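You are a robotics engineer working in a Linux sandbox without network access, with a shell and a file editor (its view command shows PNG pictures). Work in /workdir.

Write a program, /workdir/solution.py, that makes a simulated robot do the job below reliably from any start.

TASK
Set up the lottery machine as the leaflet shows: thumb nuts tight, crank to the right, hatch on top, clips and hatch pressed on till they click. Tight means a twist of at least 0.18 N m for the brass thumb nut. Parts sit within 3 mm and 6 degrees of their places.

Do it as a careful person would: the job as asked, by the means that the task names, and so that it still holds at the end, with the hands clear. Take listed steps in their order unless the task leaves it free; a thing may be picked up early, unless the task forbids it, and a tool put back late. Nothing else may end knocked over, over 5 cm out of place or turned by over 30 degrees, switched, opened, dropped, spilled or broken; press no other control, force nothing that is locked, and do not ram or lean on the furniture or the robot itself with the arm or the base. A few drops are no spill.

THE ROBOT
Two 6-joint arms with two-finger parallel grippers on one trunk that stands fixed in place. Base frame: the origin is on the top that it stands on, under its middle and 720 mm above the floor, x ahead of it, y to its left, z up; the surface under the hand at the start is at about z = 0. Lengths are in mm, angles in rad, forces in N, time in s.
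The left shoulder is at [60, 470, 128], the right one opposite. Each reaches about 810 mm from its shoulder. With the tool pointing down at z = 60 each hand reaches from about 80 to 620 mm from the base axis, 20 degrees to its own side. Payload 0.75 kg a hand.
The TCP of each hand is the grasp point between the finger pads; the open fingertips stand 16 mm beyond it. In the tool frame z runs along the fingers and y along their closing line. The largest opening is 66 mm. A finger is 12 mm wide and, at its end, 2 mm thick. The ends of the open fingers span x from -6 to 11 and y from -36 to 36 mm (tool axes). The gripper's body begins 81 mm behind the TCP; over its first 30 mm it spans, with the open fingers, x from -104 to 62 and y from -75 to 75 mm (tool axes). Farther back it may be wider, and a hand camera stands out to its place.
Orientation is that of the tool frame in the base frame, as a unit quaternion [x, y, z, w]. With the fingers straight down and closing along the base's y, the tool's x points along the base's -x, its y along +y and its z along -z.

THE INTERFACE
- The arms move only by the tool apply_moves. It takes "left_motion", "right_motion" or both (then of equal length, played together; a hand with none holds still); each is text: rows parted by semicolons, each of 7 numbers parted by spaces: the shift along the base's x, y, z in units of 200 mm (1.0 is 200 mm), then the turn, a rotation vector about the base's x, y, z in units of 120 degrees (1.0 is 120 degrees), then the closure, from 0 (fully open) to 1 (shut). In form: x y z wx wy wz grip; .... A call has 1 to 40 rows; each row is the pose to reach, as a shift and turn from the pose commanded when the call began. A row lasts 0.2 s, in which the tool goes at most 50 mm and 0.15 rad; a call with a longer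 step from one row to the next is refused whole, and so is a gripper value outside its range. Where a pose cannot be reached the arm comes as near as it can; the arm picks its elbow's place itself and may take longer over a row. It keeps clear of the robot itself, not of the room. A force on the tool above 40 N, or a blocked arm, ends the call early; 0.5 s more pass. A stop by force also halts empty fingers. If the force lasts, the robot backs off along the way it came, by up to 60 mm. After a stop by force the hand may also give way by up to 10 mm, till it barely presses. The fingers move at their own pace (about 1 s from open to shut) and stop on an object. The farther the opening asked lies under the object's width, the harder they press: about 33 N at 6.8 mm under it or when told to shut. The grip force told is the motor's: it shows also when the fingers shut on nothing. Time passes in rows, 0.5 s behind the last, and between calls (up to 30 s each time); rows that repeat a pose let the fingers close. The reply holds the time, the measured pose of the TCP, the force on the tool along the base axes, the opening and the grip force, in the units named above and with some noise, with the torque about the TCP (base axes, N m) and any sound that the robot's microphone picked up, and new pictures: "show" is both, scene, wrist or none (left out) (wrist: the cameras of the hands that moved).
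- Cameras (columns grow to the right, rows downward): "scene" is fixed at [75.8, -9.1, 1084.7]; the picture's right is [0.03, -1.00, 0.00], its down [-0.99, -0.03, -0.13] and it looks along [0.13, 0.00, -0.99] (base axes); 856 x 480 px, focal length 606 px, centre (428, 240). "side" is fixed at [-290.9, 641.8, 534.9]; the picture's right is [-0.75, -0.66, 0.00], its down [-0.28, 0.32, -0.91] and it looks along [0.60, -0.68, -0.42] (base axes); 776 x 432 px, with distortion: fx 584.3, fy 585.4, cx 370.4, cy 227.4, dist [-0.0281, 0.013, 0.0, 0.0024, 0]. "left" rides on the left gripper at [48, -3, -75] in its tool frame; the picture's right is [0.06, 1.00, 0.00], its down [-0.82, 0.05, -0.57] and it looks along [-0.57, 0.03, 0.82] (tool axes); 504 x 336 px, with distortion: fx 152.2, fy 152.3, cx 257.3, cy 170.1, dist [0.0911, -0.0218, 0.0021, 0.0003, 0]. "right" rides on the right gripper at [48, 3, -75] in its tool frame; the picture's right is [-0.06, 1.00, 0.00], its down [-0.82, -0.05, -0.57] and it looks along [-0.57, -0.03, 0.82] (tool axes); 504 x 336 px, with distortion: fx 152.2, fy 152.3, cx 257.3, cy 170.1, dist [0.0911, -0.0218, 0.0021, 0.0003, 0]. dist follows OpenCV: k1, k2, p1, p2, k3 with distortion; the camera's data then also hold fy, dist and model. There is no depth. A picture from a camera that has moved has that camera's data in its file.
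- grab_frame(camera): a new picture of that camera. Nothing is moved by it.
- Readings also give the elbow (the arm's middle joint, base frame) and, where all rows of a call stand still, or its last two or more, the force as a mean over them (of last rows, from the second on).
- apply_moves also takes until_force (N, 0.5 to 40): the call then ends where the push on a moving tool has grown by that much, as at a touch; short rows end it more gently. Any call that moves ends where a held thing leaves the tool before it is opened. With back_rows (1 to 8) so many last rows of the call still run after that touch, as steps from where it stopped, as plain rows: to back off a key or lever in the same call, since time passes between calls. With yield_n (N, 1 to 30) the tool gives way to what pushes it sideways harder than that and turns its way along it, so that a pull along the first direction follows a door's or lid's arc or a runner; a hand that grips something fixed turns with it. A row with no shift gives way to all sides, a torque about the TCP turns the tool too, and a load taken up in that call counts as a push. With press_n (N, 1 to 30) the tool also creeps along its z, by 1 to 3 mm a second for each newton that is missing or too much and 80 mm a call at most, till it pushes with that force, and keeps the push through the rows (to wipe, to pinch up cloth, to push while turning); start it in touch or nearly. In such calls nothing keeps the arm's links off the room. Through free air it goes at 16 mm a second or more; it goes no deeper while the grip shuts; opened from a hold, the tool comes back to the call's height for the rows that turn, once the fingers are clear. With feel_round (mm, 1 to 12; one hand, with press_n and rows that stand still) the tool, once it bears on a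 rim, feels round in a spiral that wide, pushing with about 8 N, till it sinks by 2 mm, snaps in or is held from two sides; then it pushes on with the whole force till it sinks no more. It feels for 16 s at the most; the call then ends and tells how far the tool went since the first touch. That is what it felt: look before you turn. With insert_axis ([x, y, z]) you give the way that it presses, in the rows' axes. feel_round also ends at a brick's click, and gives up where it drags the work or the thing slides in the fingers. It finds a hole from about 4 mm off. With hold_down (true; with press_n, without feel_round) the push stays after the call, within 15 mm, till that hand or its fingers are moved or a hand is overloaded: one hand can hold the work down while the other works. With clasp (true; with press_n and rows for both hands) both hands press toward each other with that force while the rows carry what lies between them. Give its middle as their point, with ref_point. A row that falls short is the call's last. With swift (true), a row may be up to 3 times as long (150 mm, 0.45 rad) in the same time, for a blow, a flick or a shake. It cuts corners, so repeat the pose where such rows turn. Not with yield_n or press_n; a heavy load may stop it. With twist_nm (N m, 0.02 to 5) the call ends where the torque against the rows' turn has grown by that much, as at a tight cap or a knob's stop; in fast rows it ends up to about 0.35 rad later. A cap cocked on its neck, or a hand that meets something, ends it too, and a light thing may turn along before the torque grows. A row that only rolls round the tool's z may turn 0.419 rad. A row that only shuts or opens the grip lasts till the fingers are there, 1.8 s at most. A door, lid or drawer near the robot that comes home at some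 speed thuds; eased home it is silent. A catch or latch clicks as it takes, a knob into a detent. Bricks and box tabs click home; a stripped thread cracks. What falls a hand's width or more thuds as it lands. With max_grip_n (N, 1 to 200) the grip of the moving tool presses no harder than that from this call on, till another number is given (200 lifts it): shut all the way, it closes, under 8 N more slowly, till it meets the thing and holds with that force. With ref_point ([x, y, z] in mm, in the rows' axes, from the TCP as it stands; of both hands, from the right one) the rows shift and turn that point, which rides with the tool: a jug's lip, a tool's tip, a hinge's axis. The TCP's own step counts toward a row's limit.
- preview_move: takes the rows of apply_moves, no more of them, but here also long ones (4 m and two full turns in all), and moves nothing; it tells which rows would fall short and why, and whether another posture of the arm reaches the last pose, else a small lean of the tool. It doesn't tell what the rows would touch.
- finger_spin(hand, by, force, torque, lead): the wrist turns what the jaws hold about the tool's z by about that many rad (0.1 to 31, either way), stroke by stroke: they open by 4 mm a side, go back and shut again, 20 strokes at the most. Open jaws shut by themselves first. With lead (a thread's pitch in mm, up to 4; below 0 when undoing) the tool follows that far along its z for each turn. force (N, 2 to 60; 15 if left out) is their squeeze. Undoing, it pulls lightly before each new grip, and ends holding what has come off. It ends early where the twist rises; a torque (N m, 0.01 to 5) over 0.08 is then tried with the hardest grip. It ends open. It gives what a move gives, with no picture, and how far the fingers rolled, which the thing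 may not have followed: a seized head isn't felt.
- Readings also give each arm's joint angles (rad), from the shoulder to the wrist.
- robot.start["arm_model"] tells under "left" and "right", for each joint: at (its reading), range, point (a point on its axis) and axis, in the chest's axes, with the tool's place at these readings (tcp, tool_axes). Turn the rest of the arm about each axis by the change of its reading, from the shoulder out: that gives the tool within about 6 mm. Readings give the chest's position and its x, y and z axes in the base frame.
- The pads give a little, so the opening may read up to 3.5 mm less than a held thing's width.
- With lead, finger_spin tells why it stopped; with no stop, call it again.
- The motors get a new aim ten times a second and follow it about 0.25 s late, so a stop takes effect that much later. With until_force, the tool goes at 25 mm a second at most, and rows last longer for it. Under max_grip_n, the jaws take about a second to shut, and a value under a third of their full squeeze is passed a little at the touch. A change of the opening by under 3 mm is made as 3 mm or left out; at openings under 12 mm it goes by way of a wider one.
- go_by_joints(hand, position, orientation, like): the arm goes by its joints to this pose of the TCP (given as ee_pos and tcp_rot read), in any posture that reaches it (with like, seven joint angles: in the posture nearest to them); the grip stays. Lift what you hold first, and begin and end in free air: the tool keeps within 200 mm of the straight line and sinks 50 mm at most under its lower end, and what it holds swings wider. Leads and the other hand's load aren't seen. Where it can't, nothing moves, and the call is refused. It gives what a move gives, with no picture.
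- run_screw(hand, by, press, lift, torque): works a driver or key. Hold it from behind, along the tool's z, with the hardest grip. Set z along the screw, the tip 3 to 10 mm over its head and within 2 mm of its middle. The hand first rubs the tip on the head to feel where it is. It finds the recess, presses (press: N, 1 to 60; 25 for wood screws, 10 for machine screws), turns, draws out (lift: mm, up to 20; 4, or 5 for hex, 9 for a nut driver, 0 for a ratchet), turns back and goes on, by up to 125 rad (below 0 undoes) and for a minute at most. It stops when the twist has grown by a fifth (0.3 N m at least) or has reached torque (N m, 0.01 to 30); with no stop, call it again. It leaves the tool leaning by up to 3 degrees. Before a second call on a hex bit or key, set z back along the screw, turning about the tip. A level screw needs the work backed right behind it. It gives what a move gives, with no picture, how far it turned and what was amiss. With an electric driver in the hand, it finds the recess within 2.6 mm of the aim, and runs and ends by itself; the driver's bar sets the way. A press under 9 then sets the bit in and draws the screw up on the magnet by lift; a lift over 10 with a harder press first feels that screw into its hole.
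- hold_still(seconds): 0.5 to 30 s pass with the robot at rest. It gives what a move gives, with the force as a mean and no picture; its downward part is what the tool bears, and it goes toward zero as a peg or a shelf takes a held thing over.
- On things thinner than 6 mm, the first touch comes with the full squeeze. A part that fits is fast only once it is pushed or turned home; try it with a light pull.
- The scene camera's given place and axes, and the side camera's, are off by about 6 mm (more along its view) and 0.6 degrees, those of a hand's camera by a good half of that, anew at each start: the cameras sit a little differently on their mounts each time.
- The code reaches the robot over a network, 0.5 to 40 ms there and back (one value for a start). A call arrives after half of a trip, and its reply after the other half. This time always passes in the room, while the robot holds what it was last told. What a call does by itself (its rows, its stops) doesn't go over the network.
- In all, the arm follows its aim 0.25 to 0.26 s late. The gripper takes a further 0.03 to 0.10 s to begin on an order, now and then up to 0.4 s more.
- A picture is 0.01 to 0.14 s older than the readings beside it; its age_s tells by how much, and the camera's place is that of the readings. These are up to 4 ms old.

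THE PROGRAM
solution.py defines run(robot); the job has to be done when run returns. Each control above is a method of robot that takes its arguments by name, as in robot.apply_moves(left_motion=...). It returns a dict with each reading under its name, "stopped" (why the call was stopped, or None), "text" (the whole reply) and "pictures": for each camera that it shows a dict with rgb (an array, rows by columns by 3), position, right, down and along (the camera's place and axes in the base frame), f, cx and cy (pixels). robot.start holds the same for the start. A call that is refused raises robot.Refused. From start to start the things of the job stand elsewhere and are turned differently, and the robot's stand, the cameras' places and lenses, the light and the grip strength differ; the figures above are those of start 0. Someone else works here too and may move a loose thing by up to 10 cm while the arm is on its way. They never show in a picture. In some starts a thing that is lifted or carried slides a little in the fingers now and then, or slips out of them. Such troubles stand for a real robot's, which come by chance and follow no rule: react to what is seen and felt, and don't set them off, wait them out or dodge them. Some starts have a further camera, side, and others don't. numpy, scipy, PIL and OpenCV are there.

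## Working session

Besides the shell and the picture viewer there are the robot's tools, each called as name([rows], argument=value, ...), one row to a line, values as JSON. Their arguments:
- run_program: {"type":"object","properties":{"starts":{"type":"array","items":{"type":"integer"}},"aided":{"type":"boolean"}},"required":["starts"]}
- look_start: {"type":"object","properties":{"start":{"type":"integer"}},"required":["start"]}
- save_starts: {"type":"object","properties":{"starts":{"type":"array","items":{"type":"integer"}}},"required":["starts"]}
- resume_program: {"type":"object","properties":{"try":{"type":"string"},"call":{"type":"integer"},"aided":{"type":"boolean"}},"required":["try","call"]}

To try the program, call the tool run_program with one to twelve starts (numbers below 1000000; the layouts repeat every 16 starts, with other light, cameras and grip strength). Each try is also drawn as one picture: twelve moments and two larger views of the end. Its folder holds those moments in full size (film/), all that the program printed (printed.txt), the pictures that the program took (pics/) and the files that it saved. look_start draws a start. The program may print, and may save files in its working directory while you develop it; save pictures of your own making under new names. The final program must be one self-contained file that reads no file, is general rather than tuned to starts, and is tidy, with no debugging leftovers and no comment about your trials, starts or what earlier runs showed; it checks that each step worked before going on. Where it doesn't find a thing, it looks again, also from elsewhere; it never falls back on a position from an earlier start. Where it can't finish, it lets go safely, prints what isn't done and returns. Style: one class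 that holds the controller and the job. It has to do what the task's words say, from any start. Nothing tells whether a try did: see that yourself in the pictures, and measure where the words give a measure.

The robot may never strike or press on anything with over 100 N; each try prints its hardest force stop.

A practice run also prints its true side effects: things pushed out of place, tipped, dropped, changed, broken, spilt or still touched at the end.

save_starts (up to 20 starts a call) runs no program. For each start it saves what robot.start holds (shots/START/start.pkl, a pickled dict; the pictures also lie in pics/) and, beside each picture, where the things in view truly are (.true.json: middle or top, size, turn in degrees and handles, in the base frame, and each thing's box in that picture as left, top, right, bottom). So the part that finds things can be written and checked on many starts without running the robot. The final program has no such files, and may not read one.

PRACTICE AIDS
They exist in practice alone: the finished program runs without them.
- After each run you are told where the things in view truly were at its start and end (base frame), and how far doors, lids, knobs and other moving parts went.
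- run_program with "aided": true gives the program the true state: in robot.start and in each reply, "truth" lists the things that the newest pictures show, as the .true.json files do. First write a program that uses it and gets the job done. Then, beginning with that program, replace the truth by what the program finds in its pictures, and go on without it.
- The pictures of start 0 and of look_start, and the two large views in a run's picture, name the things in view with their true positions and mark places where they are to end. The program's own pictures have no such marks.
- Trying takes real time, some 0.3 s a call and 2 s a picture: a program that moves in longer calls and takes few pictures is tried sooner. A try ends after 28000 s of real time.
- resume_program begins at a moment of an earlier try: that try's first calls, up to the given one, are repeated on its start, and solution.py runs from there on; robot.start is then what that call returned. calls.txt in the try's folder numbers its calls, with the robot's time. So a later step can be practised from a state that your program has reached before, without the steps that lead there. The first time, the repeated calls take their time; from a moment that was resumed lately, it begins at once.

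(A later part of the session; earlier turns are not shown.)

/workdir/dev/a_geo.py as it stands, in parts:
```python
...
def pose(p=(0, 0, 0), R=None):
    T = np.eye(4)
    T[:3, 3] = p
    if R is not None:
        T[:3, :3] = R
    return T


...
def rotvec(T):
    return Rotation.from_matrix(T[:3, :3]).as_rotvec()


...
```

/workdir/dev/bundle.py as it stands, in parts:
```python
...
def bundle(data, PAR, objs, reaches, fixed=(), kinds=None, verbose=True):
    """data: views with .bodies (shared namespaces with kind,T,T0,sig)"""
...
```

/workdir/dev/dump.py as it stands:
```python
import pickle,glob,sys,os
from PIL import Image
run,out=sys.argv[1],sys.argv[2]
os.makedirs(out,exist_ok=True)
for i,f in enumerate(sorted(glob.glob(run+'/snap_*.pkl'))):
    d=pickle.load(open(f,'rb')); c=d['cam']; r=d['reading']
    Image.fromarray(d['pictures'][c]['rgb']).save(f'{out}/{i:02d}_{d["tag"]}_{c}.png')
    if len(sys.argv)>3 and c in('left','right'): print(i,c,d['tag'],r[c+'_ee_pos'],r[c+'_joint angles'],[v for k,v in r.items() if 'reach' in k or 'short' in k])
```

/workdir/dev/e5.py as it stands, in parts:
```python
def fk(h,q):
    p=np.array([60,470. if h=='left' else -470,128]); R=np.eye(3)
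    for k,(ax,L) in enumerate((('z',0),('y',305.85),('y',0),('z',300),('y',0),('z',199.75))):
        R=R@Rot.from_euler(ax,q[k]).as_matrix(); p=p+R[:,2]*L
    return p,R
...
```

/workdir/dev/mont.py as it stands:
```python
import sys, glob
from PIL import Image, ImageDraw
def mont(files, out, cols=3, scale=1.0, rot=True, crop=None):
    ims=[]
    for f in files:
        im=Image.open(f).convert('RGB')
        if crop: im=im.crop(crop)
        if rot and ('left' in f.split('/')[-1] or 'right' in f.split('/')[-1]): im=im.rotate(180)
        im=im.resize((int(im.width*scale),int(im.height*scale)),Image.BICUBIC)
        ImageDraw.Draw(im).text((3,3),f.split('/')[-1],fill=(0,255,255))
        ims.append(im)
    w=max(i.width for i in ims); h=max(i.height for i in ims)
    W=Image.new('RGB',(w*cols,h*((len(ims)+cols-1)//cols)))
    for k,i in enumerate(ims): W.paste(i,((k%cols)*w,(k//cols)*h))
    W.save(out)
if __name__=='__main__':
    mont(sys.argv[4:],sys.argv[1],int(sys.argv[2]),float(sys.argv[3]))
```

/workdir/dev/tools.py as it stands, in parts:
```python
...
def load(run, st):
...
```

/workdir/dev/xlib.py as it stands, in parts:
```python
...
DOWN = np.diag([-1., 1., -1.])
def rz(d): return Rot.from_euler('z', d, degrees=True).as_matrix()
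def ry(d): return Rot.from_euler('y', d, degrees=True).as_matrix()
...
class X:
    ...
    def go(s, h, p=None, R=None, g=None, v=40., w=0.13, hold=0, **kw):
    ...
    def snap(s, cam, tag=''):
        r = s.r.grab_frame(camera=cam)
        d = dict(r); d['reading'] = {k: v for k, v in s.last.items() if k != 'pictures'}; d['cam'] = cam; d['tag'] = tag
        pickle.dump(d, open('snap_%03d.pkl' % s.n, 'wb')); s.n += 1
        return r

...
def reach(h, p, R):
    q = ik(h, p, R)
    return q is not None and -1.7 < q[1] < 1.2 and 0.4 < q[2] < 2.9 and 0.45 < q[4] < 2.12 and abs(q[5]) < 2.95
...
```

```bash
cd /workdir; ls -d runs/*; python3 - <<'EOF'
import pickle,numpy as np,glob
exec(open('dev/xlib.py').read()); exec(open('dev/e5.py').read())
np.set_printoptions(precision=1,suppress=True,linewidth=200)
for f in sorted(glob.glob('runs/00[78]*/log.pkl')):
  L=pickle.load(open(f,'rb')); h='right'
  for e in L:
    qt=e.get('qt',e['qc'])
    print(e['tag'][:2],'q err',(e['qr']-qt)*1e3,'p err',fk(h,e['qr'])[0]-fk(h,qt)[0],e['bias']*1e3 if 'bias' in e else '')
EOF
```

```text
runs/002_start7
runs/003_start11
runs/004_start7
runs/005_start12
runs/006_start0
runs/007_start0
runs/007_start1
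ar q err [ 5.5 14.  -7.9  0.9  2.4  3.6] p err [-0.5  3.4 -3.6] 
ze q err [ 5.4 13.7 -7.5  0.9  2.3  3.4] p err [-0.5  3.3 -3.6] 
ze q err [ 5.4 13.7 -7.5  0.9  2.3  3.4] p err [-0.5  3.3 -3.6] 
ze q err [ 5.4 13.2 -7.1  0.9  2.4  3.5] p err [-0.6  3.2 -3.5] 
ze q err [ 5.3 12.9 -6.7  0.9  2.3  3.3] p err [-0.6  3.1 -3.5] 
ze q err [ 5.1 12.6 -6.3  0.9  2.1  3.2] p err [-0.6  3.  -3.5] 
ze q err [ 5.  12.3 -5.9  0.9  2.   3. ] p err [-0.6  2.9 -3.5] 
ti q err [ 5.  12.3 -6.1  0.9  2.2  3. ] p err [-0.6  2.9 -3.4] 
ti q err [ 4.5 12.5 -6.9  0.9  2.8  2.5] p err [-0.4  2.8 -3.3] 
ti q err [ 4.5 12.5 -6.7  0.9  2.6  2.5] p err [-0.4  2.8 -3.3] 
ti q err [ 4.1 10.6 -4.1  0.9  2.   2.2] p err [-0.6  2.3 -3.3] 
ti q err [ 4.1 10.6 -4.3  0.9  2.1  2.2] p err [-0.6  2.3 -3.2] 
ti q err [ 4.1 10.6 -4.5  0.9  2.3  2.2] p err [-0.6  2.3 -3.2] 
up q err [3.3 9.8 1.4 2.7 1.3 1.5] p err [-1.2  1.6 -4.6] 
up q err [4.  9.3 2.2 1.5 2.6 2.1] p err [-1.5  1.3 -4.6] 
up q err [3.6 8.1 0.8 2.4 0.8 1.8] p err [-1.2  1.7 -3.7] 
up q err [ 3.6  7.3  4.   1.2 -0.1  1.7] p err [-1.3  1.2 -4.3] 
up q err [ 4.3  6.8  0.  -0.4  3.2  2.3] p err [-1.3  1.2 -2.9] 
up q err [2.9 5.1 6.8 2.7 0.6 1.2] p err [-1.8  0.6 -4.2] 
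up q err [3.5 3.9 3.5 0.9 1.  1.6] p err [-1.5  0.8 -2.7] 
up q err [3.  3.6 3.3 0.9 1.6 1.1] p err [-1.4  0.6 -2.5] 
up q err [ 3.2  3.5 -1.3  0.9  6.2  1.4] p err [-1.6  0.5 -1.1] 
up q err [2.5 1.9 1.7 2.1 3.3 0.8] p err [-1.6  0.4 -1.3] 
se q err [ 1.   5.5 -5.8  1.8  4.4 -2.9] p err [-0.2  1.  -0.6] [0. 0. 0. 0. 0. 0.]
se q err [ 0.7  1.7 -3.5  1.3  0.2 -1.2] p err [0.  0.9 0.3] [-0.5 -2.7  2.9 -0.9 -2.2  1.4]
se q err [ 0.4  1.2 -3.   1.3  0.3 -1.5] p err [0.  0.7 0.4] [-0.8 -3.6  4.6 -1.5 -2.3  2. ]
se q err [ 0.1  1.1 -3.   1.3  0.3 -1.8] p err [0.1 0.6 0.4] [-1.  -4.2  6.1 -2.2 -2.4  2.7]
se q err [-0.1  1.   1.   1.5 -0.7 -2. ] p err [-0.2  0.2 -0.7] [-1.1 -4.8  7.6 -2.8 -2.6  3.6]
se q err [0.2 1.  0.5 0.5 4.  0.3] p err [-0.7 -0.5 -0.6] [-1.  -5.2  7.1 -3.6 -2.2  4.6]
se q err [ 2.8  4.5 -7.3  1.  -1.5 -1.1] p err [0.3 2.5 0.3] [0. 0. 0. 0. 0. 0.]
se q err [ 0.9  1.7 -4.3  0.3  5.5 -1. ] p err [-0.4  0.2  0.6] [-1.4 -2.2  3.7 -0.5  0.8  0.6]
se q err [-2.7  0.6 -2.4  3.1  4.4 -0.4] p err [ 0.2 -0.6  0.5] [-1.9 -3.1  5.8 -0.6 -2.   1.1]
se q err [-0.9  0.6 -2.5 -2.8  2.1  2.9] p err [ 0.8 -0.5  0.5] [-0.5 -3.4  7.  -2.2 -4.2  1.3]
se q err [-1.1 -0.5 -0.9  1.3 -0.1  1. ] p err [ 0.3 -0.   0.5] [-0.1 -3.7  8.3 -0.8 -5.2 -0.1]
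se q err [-0.9  1.3 -0.1  1.8  2.9  1.2] p err [-0.2 -0.3 -0.5] [ 0.5 -3.4  8.7 -1.4 -5.2 -0.6]
se q err [-1.4  1.2 -2.5  2.   8.3 -1.2] p err [-0.5 -1.   0.2] [0. 0. 0. 0. 0. 0.]
se q err [-1.1 -0.7  0.2  2.3 -5.4 -1. ] p err [0.7 0.7 0.2] [ 0.7 -0.6  1.3 -1.  -4.1  0.6]
se q err [-0.5 -0.6  0.1  1.3 -1.  -0.4] p err [0.1 0.1 0.2] [ 1.3 -0.3  1.2 -2.2 -1.4  1.1]
se q err [-1.5  3.2 -4.2  0.8  9.4 -1.4] p err [-0.1 -1.  -0.2] [ 1.5  0.   1.1 -2.8 -0.9  1.3]
se q err [ 2.   0.8 -0.6 -1.8 -4.3  1.9] p err [ 0.3  1.1 -0.2] [ 2.3 -1.6  3.3 -3.2 -5.6  2. ]
se q err [ 1.5  1.6 -2.8 -4.4  0.2  1.1] p err [0.6 0.3 0.1] [ 1.3 -2.   3.6 -2.3 -3.5  1.1]
se q err [ 2.1  3.3 -5.8 -1.6  1.3  2. ] p err [0.3 1.2 0.4] [0. 0. 0. 0. 0. 0.]
se q err [ 1.1  0.9 -3.8  1.6  4.2  1.2] p err [-0.6  0.4  0.8] [-1.1 -1.6  2.9  0.8 -0.6 -1. ]
se q err [ 0.4 -1.1 -1.1  1.2  0.7 -1.5] p err [-0.3  0.2  0.8] [-1.6 -2.1  4.8  0.  -2.7 -1.6]
se q err [-0.1 -1.2  4.1  0.3 -0.  -0.1] p err [-0.5 -0.7 -0.7] [-1.8 -1.5  5.4 -0.6 -3.1 -0.9]
se q err [-0.3 -1.   2.7  0.3  1.1 -0.3] p err [-0.4 -0.7 -0.4] [-1.8 -0.9  3.3 -0.8 -3.  -0.8]
se q err [-1.   1.5 -5.1  0.3  6.4 -1. ] p err [ 0.2 -0.4  0.9] [-1.6 -0.4  2.  -0.9 -3.6 -0.7]
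se q err [-2.9  4.1 -8.1  2.8  3.6 -2.9] p err [1.3 0.6 0.8] [0. 0. 0. 0. 0. 0.]
se q err [-1.2 -3.1  0.7 -0.8 -3.2  0.8] p err [ 0.7 -0.2  1.1] [ 1.5 -2.   4.1 -1.4 -1.8  1.4]
se q err [ 0.9 -1.5  0.5 -1.2  2.6  0.9] p err [-0.5 -0.5  0.5] [ 2.1 -0.5  3.7 -1.  -0.2  1. ]
se q err [ 0.6 -1.5 -0.1  2.8  1.2 -1.4] p err [-0.8  0.2  0.7] [ 1.6  0.2  3.5 -0.4 -1.5  0.6]
se q err [ 1.4 -1.1 -0.7 -1.2  3.4  3.4] p err [-0.6 -0.3  0.7] [ 1.3  1.   3.5 -1.8 -2.1  1.3]
se q err [ 1.1  3.1 -1.7 -2.   4.6  3.1] p err [-0.2 -0.2 -0.7] [ 0.6  1.5  3.9 -1.2 -3.8 -0.4]
ar q err [  3.1  15.7 -16.4  -0.7   7.9   3.1] p err [ 0.9  3.  -1.8] 
ze q err [  3.   15.4 -15.6  -0.7   7.5   2.9] p err [ 0.9  2.9 -1.9] 
ze q err [  3.   15.4 -16.   -0.7   7.8   2.9] p err [ 0.9  2.9 -1.8] 
ze q err [  3.   14.9 -15.3  -0.7   7.6   3. ] p err [ 0.8  2.8 -1.8] 
ze q err [  2.9  14.6 -14.8  -0.7   7.4   2.8] p err [ 0.8  2.7 -1.8] 
ze q err [  2.7  14.3 -14.8  -0.7   7.7   2.7] p err [ 0.8  2.6 -1.7] 
ze q err [  2.7  14.3 -14.8  -0.7   7.7   2.7] p err [ 0.8  2.6 -1.7] 
ti q err [  2.6  14.  -14.6  -0.7   7.7   2.5] p err [ 0.8  2.5 -1.7] 
ti q err [  2.8  13.2 -13.3  -0.7   7.2   2.7] p err [ 0.6  2.4 -1.7] 
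ti q err [  2.8  13.2 -13.1  -0.7   7.    2.7] p err [ 0.6  2.4 -1.7] 
ti q err [  2.   11.8 -11.2   0.6   5.    2.1] p err [ 0.6  2.3 -1.7] 
ti q err [  1.9  11.5 -10.6   0.6   4.7   1.9] p err [ 0.6  2.2 -1.8] 
ti q err [  1.8  12.6 -12.3   0.9   8.2   1.9] p err [ 0.4  2.  -1.7] 
up q err [ 0.7 11.7 -6.7  1.1  6.2  0.8] p err [ 0.3  1.2 -3. ] 
up q err [ 1.9  8.4  0.  -0.1  4.3  1.9] p err [-0.6  0.5 -3.6] 
up q err [1.4 8.1 5.6 0.2 1.9 1.4] p err [-0.8  0.  -5.1] 
up q err [1.  7.3 0.  1.1 4.  1.1] p err [-0.5  0.4 -3.1] 
up q err [ 1.8  6.   6.2 -0.1  0.6  1.8] p err [-0.9  0.1 -4.4] 
up q err [0.9 5.2 3.3 1.1 2.7 1.1] p err [-0.8 -0.  -3.2] 
up q err [ 1.4  3.3  0.3 -0.7  3.6  1.3] p err [-0.6 -0.  -1.5] 
up q err [ 2.1  3.2 -1.9 -0.7  5.9  2. ] p err [-0.9  0.1 -0.8] 
up q err [ 1.1  3.6 -2.4  0.6  4.5  1.2] p err [-0.5  0.3 -0.8] 
up q err [ 1.   0.3 -1.1  0.3  3.6  1. ] p err [-0.7 -0.1  0.2] 
se q err [-2.4  3.3 -5.1  3.1  4.3 -4.1] p err [0.5 0.  0.1] [0. 0. 0. 0. 0. 0.]
se q err [ 1.1  3.1 -5.1 -1.3  3.5 -1. ] p err [0.1 0.5 0.2] [ 1.2 -1.7  2.5 -1.5 -2.2  2. ]
se q err [-3.4  2.8 -6.1  1.8  7.3 -1.2] p err [ 0.7 -0.8  0.6] [ 0.6 -3.2  5.1 -0.9 -3.9  2.5]
se q err [ 1.1  2.5 -3.5 -2.8  1.3 -1.1] p err [ 0.4  0.4 -0. ] [ 2.3 -4.6  8.1 -1.8 -7.6  3.1]
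se q err [ 0.5 -5.9  8.4  0.7 -9.7 -1.4] p err [-0.4  0.1 -0. ] [ 1.7 -5.9  9.9 -0.4 -8.2  3.7]
se q err [ 0.4 -4.1  4.2  0.3  2.7  0.4] p err [-1.3 -1.2  0.5] [ 1.5 -2.9  5.7 -0.8 -3.4  4.4]
se q err [ -0.1   7.2 -10.9   0.3   6.5  -0. ] p err [0.9 1.1 0.2] [0. 0. 0. 0. 0. 0.]
se q err [-1.4 -3.8  1.7  3.9 -2.5 -1.1] p err [-0.2 -0.   1.1] [ 0.  -3.6  5.4 -0.1 -3.2  0. ]
se q err [-0.8 -3.1  0.1 -1.3  4.5  1.1] p err [-0.3 -1.3  1.3] [ 0.7 -1.7  4.6 -2.1 -2.   0.6]
se q err [-0.5 -2.  -1.5 -1.3  5.  -0.6] p err [-0.2 -1.   1.3] [ 1.1 -0.2  4.5 -1.4 -4.2  0. ]
se q err [ 0.1 -3.3  0.7 -0.3 -0.2  0. ] p err [-0.2 -0.3  1.2] [ 1.4  0.8  5.2 -0.8 -6.7  0.3]
se q err [ 0.9 -2.9  0.5 -1.5  1.1  0.7] p err [-0.4 -0.4  1.1] [ 1.4  2.5  4.9 -0.6 -6.6  0.3]
se q err [-0.6 -4.5  0.5 -1.   8.4 -0.7] p err [-1.  -2.   1.8] [0. 0. 0. 0. 0. 0.]
se q err [-1.  -2.7  1.5 -0.   1.2 -1. ] p err [-0.1 -0.9  0.7] [ 0.3  2.2 -0.2  0.5 -4.2  0.3]
se q err [-0.8  3.1 -6.7  5.4  0.3 -0.4] p err [0.4 1.5 0.6] [ 0.8  3.6 -1.   0.5 -4.8  0.8]
se q err [-0.3  1.8  0.5  5.4 -5.7  0.1] p err [ 0.1  1.5 -1. ] [ 1.2  2.   2.3 -2.2 -4.9  1. ]
se q err [-0.2  2.7 -1.8 -6.7  3.9 -0.8] p err [ 1.  -1.1 -0.7] [ 1.4  1.1  2.1 -4.9 -2.1  1. ]
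se q err [-0.5  1.7 -0.9 -0.  -0.7 -0.5] p err [ 0.5  0.2 -0.5] [ 1.5 -0.2  3.  -1.5 -4.   1.4]
se q err [-0.3 -1.1 -2.8  1.6  5.1 -0.2] p err [-0.5 -0.4  1.3] [0. 0. 0. 0. 0. 0.]
se q err [-0.  -0.1 -2.5  1.2  1.   0.1] p err [-0.   0.3  0.8] [ 0.1  0.5  1.4 -0.8 -2.6  0.1]
se q err [ 0.6 -0.9 -0.4  0.3  4.1  0.6] p err [-0.7 -0.5  0.5] [ 0.1  0.6  2.6 -1.4 -3.1  0.1]
se q err [-1.  -1.4  0.3  1.6  2.3 -0.9] p err [-0.3 -0.6  0.5] [-0.1  1.   2.9 -1.6 -5.1 -0.2]
se q err [ 1.  -0.5 -2.  -2.5  5.6 -1.1] p err [-0.4 -0.7  0.8] [ 0.3  1.7  2.7 -2.4 -6.3  0.2]
se q err [-1.3 -0.8 -2.5  2.5  0.2 -1.2] p err [0.3 0.2 1.1] [-0.2  1.9  3.7 -1.1 -9.1  0.8]
se q err [ 0.7  2.3 -5.3 -0.   3.  -3.3] p err [0.2 0.7 0.7] [0. 0. 0. 0. 0. 0.]
se q err [ 0.8  1.8 -5.  -1.2  4.8  2.7] p err [0.1 0.2 0.8] [-0.4 -1.1  2.7  0.  -1.5  1.6]
se q err [-3.7 -0.4 -2.4  4.   0.7 -1.7] p err [ 0.8 -0.2  0.9] [-0.7 -2.   5.2  0.6 -3.9  0.3]
se q err [-0.  -1.  10.5 -0.   0.5 -2. ] p err [-1.3 -1.8 -2.7] [ 1.1 -1.9  6.4 -1.4 -4.3  1.1]
se q err [-0.3  0.4 -5.  -3.6 -0.6 -2.4] p err [1.4 0.4 1.4] [ 1.1 -1.4  1.1 -1.4 -4.5  2.1]
se q err [-1.2 -1.3 -1.3  4.   0.7 -3.1] p err [-0.2  0.2  1. ] [ 1.3 -1.5  3.6  0.4 -4.2  3.3]
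```

```bash
cd /workdir/dev; cat > t4.py <<'EOF'
__name__='x'; exec(open('/workdir/dev/bundle.py').read())
data=load('004_start7',7)+load('005_start12',12)
for run,h in sorted({(v.run,v.hand) for v in data}):
    vs=[v for v in data if v.run==run and v.hand==h]
    Rs=[pose(v.reading[h+'_ee_pos'],Rotation.from_quat(v.reading[h+'_tcp_rot']).as_matrix()) for v in vs]
    M=[inv(R)@v.given for R,v in zip(Rs,vs)]
    m=Rotation.from_matrix([a[:3,:3] for a in M]).mean().as_matrix()
    E=np.array([rotvec(a[:3,:3]@m.T) for a in M])*1e3
    A=np.vstack([np.c_[R[:3,:3],np.eye(3)] for R in Rs]); b=np.concatenate([v.given[:3,3]-R[:3,3] for R,v in zip(Rs,vs)])
    x=np.linalg.lstsq(A,b,rcond=None)[0]
    print(run,h,'rot noise mrad',E.std(0),'mount,offset',x,'res',(A@x-b).reshape(-1,3).std(0)); print(m.round(4).tolist())
EOF
python3 t4.py
```

```text
004_start7 left rot noise mrad [0.91 0.99 0.87] mount,offset [ 48.    -2.87 -74.58  -0.58   0.53   0.96] res [0.15 0.15 0.16]
[[0.0606, -0.8163, -0.5745], [0.9982, 0.0493, 0.0352], [-0.0004, -0.5756, 0.8177]]
004_start7 right rot noise mrad [0.84 0.83 0.83] mount,offset [ 47.97   2.86 -74.59  -0.     1.68  -0.21] res [0.18 0.14 0.14]
[[-0.0587, -0.8165, -0.5744], [0.9983, -0.0478, -0.0341], [0.0004, -0.5754, 0.8179]]
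005_start12 left rot noise mrad [0.84 0.92 1.08] mount,offset [ 47.98  -2.86 -74.68   0.76  -0.34   0.91] res [0.15 0.14 0.18]
[[0.0592, -0.8169, -0.5738], [0.9982, 0.0479, 0.0348], [-0.0009, -0.5749, 0.8183]]
```

```bash
cd /workdir/dev; cat > e6.py <<'EOF'
def run(robot):
    import io,contextlib
    x=X(robot); things=robot.start['truth']
    if isinstance(things,dict): things=things['things']
    pl=[t for t in things if 'plinth' in t['name']][0]; c=np.array([*pl['centre'][:2],22.])
    with contextlib.redirect_stdout(io.StringIO()):
        for h,s in (('left',1),('right',-1)): x.go(h,(330,s*470,300),DOWN)
        x.snap('scene')
        for h,s in (('left',1),('right',-1)):
            x.go(h,(300,s*300,260),DOWN)
            for dx,dy,z,yaw,tyaw,tilt in ((-40,120,200,0,0,0),(0,160,190,50,0,0),(20,170,180,100,0,0),(0,120,180,90,90,30),(-60,60,170,45,45,35),(-70,60,180,0,0,35),(-40,80,160,60,130,30),(-20,110,150,60,60,10)):
                R=rz(-s*tyaw)@ry(-tilt)@rz(s*tyaw)@rz(-s*yaw)@DOWN; p=np.array([c[0]+dx,c[1]+s*dy,z])
                if reach(h,p,R):
                    x.go(h,p,R,hold=1); x.snap(h,'cal')
                    if any('out of reach' in k for k in x.last): x.cmd[h]=x.pose(h)
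            p=x.cmd[h][0]
            if h=='right':
                for k in range(12): x.go(h,p+(0,0,-2*(k+1)),hold=1); x.snap(h,'stair')
            x.go(h,(300,s*300,260),DOWN); x.go(h,(330,s*470,300),DOWN)
        for h,s in (('left',1),('right',-1)):
            x.go(h,(420,s*560,200),rz(-s*20)@DOWN)
            for g in (0,.33,.66,1): x.go(h,g=g,hold=3); x.snap(h,'grip')
EOF
cat xlib.py e6.py > ../solution.py
```

```text
(no output)
```

run_program(starts=[0,1,2,3,4,5], aided=true)

```text
start 0: the program ran to its end; ended at 77 s after 83 calls; force stops 0; side effects: none; picture: runs/008_start0/film.png
truly, at the start (base frame, mm): lottery plinth middle [291.0, -60.0, 23.0], turned -93.0 degrees; drum upright middle [380.0, 138.0, 71.0], turned 90.0 degrees; drum upright middle [380.0, -278.0, 71.0], turned -90.0 degrees; red lottery drum middle [362.0, 299.0, 78.0], turned -90.0 degrees; green ball dish middle [253.0, -286.0, 19.0], turned -85.0 degrees; prize sign middle [385.0, -400.0, 78.0], turned -90.0 degrees; brass hand bell middle [186.0, 322.0, 51.0], turned 81.0 degrees; brass thumb nut middle [245.0, 120.0, 17.0], turned -90.0 degrees; black axle clip middle [245.0, 180.0, 18.0], turned -90.0 degrees; brass thumb nut middle [185.0, -253.0, 17.0], turned -35.0 degrees; black axle clip middle [200.0, -385.0, 18.0], turned -90.0 degrees; gold drum hatch middle [240.0, 250.0, 22.0], turned -90.0 degrees; large lottery parts board middle [320.0, 255.0, 4.0], turned -90.0 degrees; lottery machine leaflet middle [571.0, -92.0, 133.0], turned -94.0 degrees; small lottery parts board middle [295.0, -325.0, 15.0], turned -90.0 degrees
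truly, at the end (base frame, mm): lottery plinth middle [291.0, -60.0, 23.0], turned -93.0 degrees; drum upright middle [380.0, 138.0, 71.0], turned 90.0 degrees; drum upright middle [380.0, -278.0, 71.0], turned -90.0 degrees; red lottery drum middle [362.0, 299.0, 78.0], turned -90.0 degrees; green ball dish middle [253.0, -286.0, 19.0], turned -85.0 degrees; prize sign middle [385.0, -400.0, 78.0], turned -90.0 degrees; brass hand bell middle [186.0, 322.0, 51.0], turned 81.0 degrees; brass thumb nut middle [245.0, 120.0, 17.0], turned -90.0 degrees; black axle clip middle [245.0, 180.0, 18.0], turned -90.0 degrees; brass thumb nut middle [185.0, -253.0, 17.0], turned -35.0 degrees; black axle clip middle [200.0, -385.0, 18.0], turned -90.0 degrees; gold drum hatch middle [240.0, 250.0, 22.0], turned -90.0 degrees; small lottery parts board middle [295.0, -325.0, 15.0], turned -90.0 degrees; large lottery parts board middle [320.0, 255.0, 4.0], turned -90.0 degrees

start 1: the program ran to its end; ended at 75 s after 83 calls; force stops 0; side effects: none; picture: runs/008_start1/film.png
truly, at the start (base frame, mm): lottery plinth middle [292.0, -68.0, 23.0], turned -88.0 degrees; drum upright middle [380.0, 138.0, 71.0], turned 90.0 degrees; drum upright middle [380.0, -278.0, 71.0], turned -90.0 degrees; red lottery drum middle [362.0, 299.0, 78.0], turned -90.0 degrees; green ball dish middle [275.0, -280.0, 19.0], turned -90.0 degrees; prize sign middle [385.0, -400.0, 78.0], turned -90.0 degrees; brass hand bell middle [211.0, 364.0, 55.0], turned 172.0 degrees; brass thumb nut middle [245.0, 120.0, 17.0], turned -90.0 degrees; black axle clip middle [245.0, 180.0, 18.0], turned -90.0 degrees; brass thumb nut middle [184.0, -260.0, 17.0], turned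 9.0 degrees; black axle clip middle [127.0, -306.0, 10.0], turned 36.0 degrees; gold drum hatch middle [240.0, 250.0, 22.0], turned -90.0 degrees; large lottery parts board middle [320.0, 255.0, 4.0], turned -90.0 degrees; lottery machine leaflet middle [567.0, -98.0, 133.0], turned -91.0 degrees; small lottery parts board middle [295.0, -325.0, 15.0], turned -90.0 degrees
truly, at the end (base frame, mm): lottery plinth middle [292.0, -68.0, 23.0], turned -88.0 degrees; drum upright middle [380.0, 138.0, 71.0], turned 90.0 degrees; drum upright middle [380.0, -278.0, 71.0], turned -90.0 degrees; red lottery drum middle [362.0, 299.0, 78.0], turned -90.0 degrees; green ball dish middle [275.0, -280.0, 19.0], turned -90.0 degrees; prize sign middle [385.0, -400.0, 78.0], turned -90.0 degrees; brass hand bell middle [211.0, 364.0, 55.0], turned 172.0 degrees; brass thumb nut middle [245.0, 120.0, 17.0], turned -90.0 degrees; black axle clip middle [245.0, 180.0, 18.0], turned -90.0 degrees; brass thumb nut middle [184.0, -260.0, 17.0], turned 9.0 degrees; black axle clip middle [127.0, -306.0, 10.0], turned 36.0 degrees; gold drum hatch middle [240.0, 250.0, 22.0], turned -90.0 degrees; small lottery parts board middle [295.0, -325.0, 15.0], turned -90.0 degrees; large lottery parts board middle [320.0, 255.0, 4.0], turned -90.0 degrees

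start 2: the program ran to its end; ended at 78 s after 83 calls; force stops 0; side effects: none; picture: runs/008_start2/film.png
truly, at the start (base frame, mm): lottery plinth middle [289.0, -67.0, 23.0], turned -88.0 degrees; drum upright middle [380.0, 138.0, 71.0], turned 90.0 degrees; drum upright middle [380.0, -278.0, 71.0], turned -90.0 degrees; red lottery drum middle [362.0, 299.0, 78.0], turned -90.0 degrees; green ball dish middle [275.0, -280.0, 19.0], turned -90.0 degrees; prize sign middle [385.0, -400.0, 78.0], turned -90.0 degrees; brass hand bell middle [185.0, 329.0, 51.0], turned -109.0 degrees; brass thumb nut middle [245.0, 120.0, 17.0], turned -90.0 degrees; black axle clip middle [245.0, 180.0, 18.0], turned -90.0 degrees; brass thumb nut middle [205.0, -259.0, 17.0], turned -123.0 degrees; black axle clip middle [200.0, -385.0, 18.0], turned -90.0 degrees; gold drum hatch middle [240.0, 250.0, 22.0], turned -90.0 degrees; large lottery parts board middle [320.0, 255.0, 4.0], turned -90.0 degrees; lottery machine leaflet middle [555.0, -100.0, 133.0], turned -90.0 degrees; small lottery parts board middle [295.0, -325.0, 15.0], turned -90.0 degrees
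truly, at the end (base frame, mm): lottery plinth middle [289.0, -67.0, 23.0], turned -88.0 degrees; drum upright middle [380.0, 138.0, 71.0], turned 90.0 degrees; drum upright middle [380.0, -278.0, 71.0], turned -90.0 degrees; red lottery drum middle [362.0, 299.0, 78.0], turned -90.0 degrees; green ball dish middle [275.0, -280.0, 19.0], turned -90.0 degrees; prize sign middle [385.0, -400.0, 78.0], turned -90.0 degrees; brass hand bell middle [185.0, 329.0, 51.0], turned -109.0 degrees; brass thumb nut middle [245.0, 120.0, 17.0], turned -90.0 degrees; black axle clip middle [245.0, 180.0, 18.0], turned -90.0 degrees; brass thumb nut middle [205.0, -259.0, 17.0], turned -123.0 degrees; black axle clip middle [200.0, -385.0, 18.0], turned -90.0 degrees; gold drum hatch middle [240.0, 250.0, 22.0], turned -90.0 degrees; small lottery parts board middle [295.0, -325.0, 15.0], turned -90.0 degrees; large lottery parts board middle [320.0, 255.0, 4.0], turned -90.0 degrees

start 3: the program ran to its end; ended at 77 s after 83 calls; force stops 0; side effects: none; picture: runs/008_start3/film.png
truly, at the start (base frame, mm): lottery plinth middle [267.0, -60.0, 23.0], turned -103.0 degrees; drum upright middle [367.0, 147.0, 71.0], turned 91.0 degrees; drum upright middle [380.0, -278.0, 71.0], turned -90.0 degrees; red lottery drum middle [347.0, 307.0, 78.0], turned -89.0 degrees; green ball dish middle [275.0, -280.0, 19.0], turned -90.0 degrees; prize sign middle [385.0, -400.0, 78.0], turned -90.0 degrees; brass hand bell middle [228.0, 386.0, 55.0], turned 118.0 degrees; brass thumb nut middle [233.0, 127.0, 17.0], turned -89.0 degrees; black axle clip middle [232.0, 187.0, 18.0], turned -89.0 degrees; brass thumb nut middle [180.0, -253.0, 17.0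], turned -77.0 degrees; black axle clip middle [200.0, -385.0, 18.0], turned -90.0 degrees; gold drum hatch middle [226.0, 257.0, 22.0], turned -89.0 degrees; large lottery parts board middle [306.0, 263.0, 4.0], turned -89.0 degrees; lottery machine leaflet middle [558.0, -47.0, 133.0], turned -90.0 degrees; small lottery parts board middle [295.0, -325.0, 15.0], turned -90.0 degrees
truly, at the end (base frame, mm): lottery plinth middle [267.0, -60.0, 23.0], turned -103.0 degrees; drum upright middle [367.0, 147.0, 71.0], turned 91.0 degrees; drum upright middle [380.0, -278.0, 71.0], turned -90.0 degrees; red lottery drum middle [347.0, 307.0, 78.0], turned -89.0 degrees; green ball dish middle [275.0, -280.0, 19.0], turned -90.0 degrees; prize sign middle [385.0, -400.0, 78.0], turned -90.0 degrees; brass hand bell middle [228.0, 386.0, 55.0], turned 118.0 degrees; brass thumb nut middle [233.0, 127.0, 17.0], turned -89.0 degrees; black axle clip middle [232.0, 187.0, 18.0], turned -89.0 degrees; brass thumb nut middle [180.0, -253.0, 17.0], turned -77.0 degrees; black axle clip middle [200.0, -385.0, 18.0], turned -90.0 degrees; gold drum hatch middle [226.0, 257.0, 22.0], turned -89.0 degrees; small lottery parts board middle [295.0, -325.0, 15.0], turned -90.0 degrees; large lottery parts board middle [306.0, 263.0, 4.0], turned -89.0 degrees

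start 4: the program ran to its end; ended at 76 s after 83 calls; force stops 0; side effects: none; picture: runs/008_start4/film.png
truly, at the start (base frame, mm): lottery plinth middle [294.0, -61.0, 23.0], turned -92.0 degrees; drum upright middle [380.0, 138.0, 71.0], turned 90.0 degrees; drum upright middle [380.0, -278.0, 71.0], turned -90.0 degrees; red lottery drum middle [362.0, 299.0, 78.0], turned -90.0 degrees; green ball dish middle [292.0, -286.0, 19.0], turned 93.0 degrees; prize sign middle [385.0, -400.0, 78.0], turned -90.0 degrees; brass hand bell middle [187.0, 335.0, 52.0], turned 136.0 degrees; brass thumb nut middle [245.0, 120.0, 17.0], turned -90.0 degrees; black axle clip middle [245.0, 180.0, 18.0], turned -90.0 degrees; brass thumb nut middle [195.0, -295.0, 17.0], turned -90.0 degrees; black axle clip middle [200.0, -385.0, 18.0], turned -90.0 degrees; gold drum hatch middle [240.0, 250.0, 22.0], turned -90.0 degrees; lottery machine leaflet middle [555.0, -50.0, 133.0], turned -90.0 degrees; large lottery parts board middle [320.0, 255.0, 4.0], turned -90.0 degrees; small lottery parts board middle [295.0, -325.0, 15.0], turned -90.0 degrees
truly, at the end (base frame, mm): lottery plinth middle [294.0, -61.0, 23.0], turned -92.0 degrees; drum upright middle [380.0, 138.0, 71.0], turned 90.0 degrees; drum upright middle [380.0, -278.0, 71.0], turned -90.0 degrees; red lottery drum middle [362.0, 299.0, 78.0], turned -90.0 degrees; green ball dish middle [292.0, -286.0, 19.0], turned 93.0 degrees; prize sign middle [385.0, -400.0, 78.0], turned -90.0 degrees; brass hand bell middle [187.0, 335.0, 52.0], turned 136.0 degrees; brass thumb nut middle [245.0, 120.0, 17.0], turned -90.0 degrees; black axle clip middle [245.0, 180.0, 18.0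], turned -90.0 degrees; brass thumb nut middle [195.0, -295.0, 17.0], turned -90.0 degrees; black axle clip middle [200.0, -385.0, 18.0], turned -90.0 degrees; gold drum hatch middle [240.0, 250.0, 22.0], turned -90.0 degrees; small lottery parts board middle [295.0, -325.0, 15.0], turned -90.0 degrees; large lottery parts board middle [320.0, 255.0, 4.0], turned -90.0 degrees

start 5: the program ran to its end; ended at 75 s after 83 calls; force stops 0; side effects: none; picture: runs/008_start5/film.png
truly, at the start (base frame, mm): lottery plinth middle [300.0, -50.0, 23.0], turned -90.0 degrees; drum upright middle [380.0, 138.0, 71.0], turned 90.0 degrees; drum upright middle [380.0, -278.0, 71.0], turned -90.0 degrees; red lottery drum middle [362.0, 299.0, 78.0], turned -90.0 degrees; green ball dish middle [260.0, -228.0, 19.0], turned -169.0 degrees; prize sign middle [385.0, -400.0, 78.0], turned -90.0 degrees; brass hand bell middle [178.0, 335.0, 50.0], turned -51.0 degrees; brass thumb nut middle [245.0, 120.0, 17.0], turned -90.0 degrees; black axle clip middle [245.0, 180.0, 18.0], turned -90.0 degrees; brass thumb nut middle [176.0, -293.0, 17.0], turned 76.0 degrees; black axle clip middle [223.0, -374.0, 18.0], turned -137.0 degrees; gold drum hatch middle [227.0, 256.0, 22.0], turned 54.0 degrees; lottery machine leaflet middle [574.0, -55.0, 133.0], turned -93.0 degrees; large lottery parts board middle [320.0, 255.0, 4.0], turned -90.0 degrees; small lottery parts board middle [295.0, -325.0, 15.0], turned -90.0 degrees
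truly, at the end (base frame, mm): lottery plinth middle [300.0, -50.0, 23.0], turned -90.0 degrees; drum upright middle [380.0, 138.0, 71.0], turned 90.0 degrees; drum upright middle [380.0, -278.0, 71.0], turned -90.0 degrees; red lottery drum middle [362.0, 299.0, 78.0], turned -90.0 degrees; green ball dish middle [260.0, -228.0, 19.0], turned -169.0 degrees; prize sign middle [385.0, -400.0, 78.0], turned -90.0 degrees; brass hand bell middle [178.0, 335.0, 50.0], turned -51.0 degrees; brass thumb nut middle [245.0, 120.0, 17.0], turned -90.0 degrees; black axle clip middle [245.0, 180.0, 18.0], turned -90.0 degrees; brass thumb nut middle [176.0, -293.0, 17.0], turned 76.0 degrees; black axle clip middle [223.0, -374.0, 18.0], turned -137.0 degrees; gold drum hatch middle [227.0, 256.0, 22.0], turned 54.0 degrees; small lottery parts board middle [295.0, -325.0, 15.0], turned -90.0 degrees; large lottery parts board middle [320.0, 255.0, 4.0], turned -90.0 degrees
```

```bash
cd /workdir; ls -d runs/008*; for s in 0 1 2 3 4 5; do python3 dev/dump.py runs/008_start$s tmp/v8_$s; done; ls tmp/v8_0; python3 dev/mont.py tmp/m.png 4 0.95 tmp/v8_0/0[1-8]* tmp/v8_0/*grip*
```

```text
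runs/008_start0
runs/008_start1
runs/008_start2
runs/008_start3
runs/008_start4
runs/008_start5
00__scene.png
01_cal_left.png
02_cal_left.png
03_cal_left.png
04_cal_left.png
05_cal_left.png
06_cal_left.png
07_cal_left.png
08_cal_left.png
09_cal_right.png
10_cal_right.png
11_cal_right.png
12_cal_right.png
13_cal_right.png
14_cal_right.png
15_cal_right.png
16_cal_right.png
17_stair_right.png
18_stair_right.png
19_stair_right.png
20_stair_right.png
21_stair_right.png
22_stair_right.png
23_stair_right.png
24_stair_right.png
25_stair_right.png
26_stair_right.png
27_stair_right.png
28_stair_right.png
29_grip_left.png
30_grip_left.png
31_grip_left.png
32_grip_left.png
33_grip_right.png
34_grip_right.png
35_grip_right.png
36_grip_right.png
```

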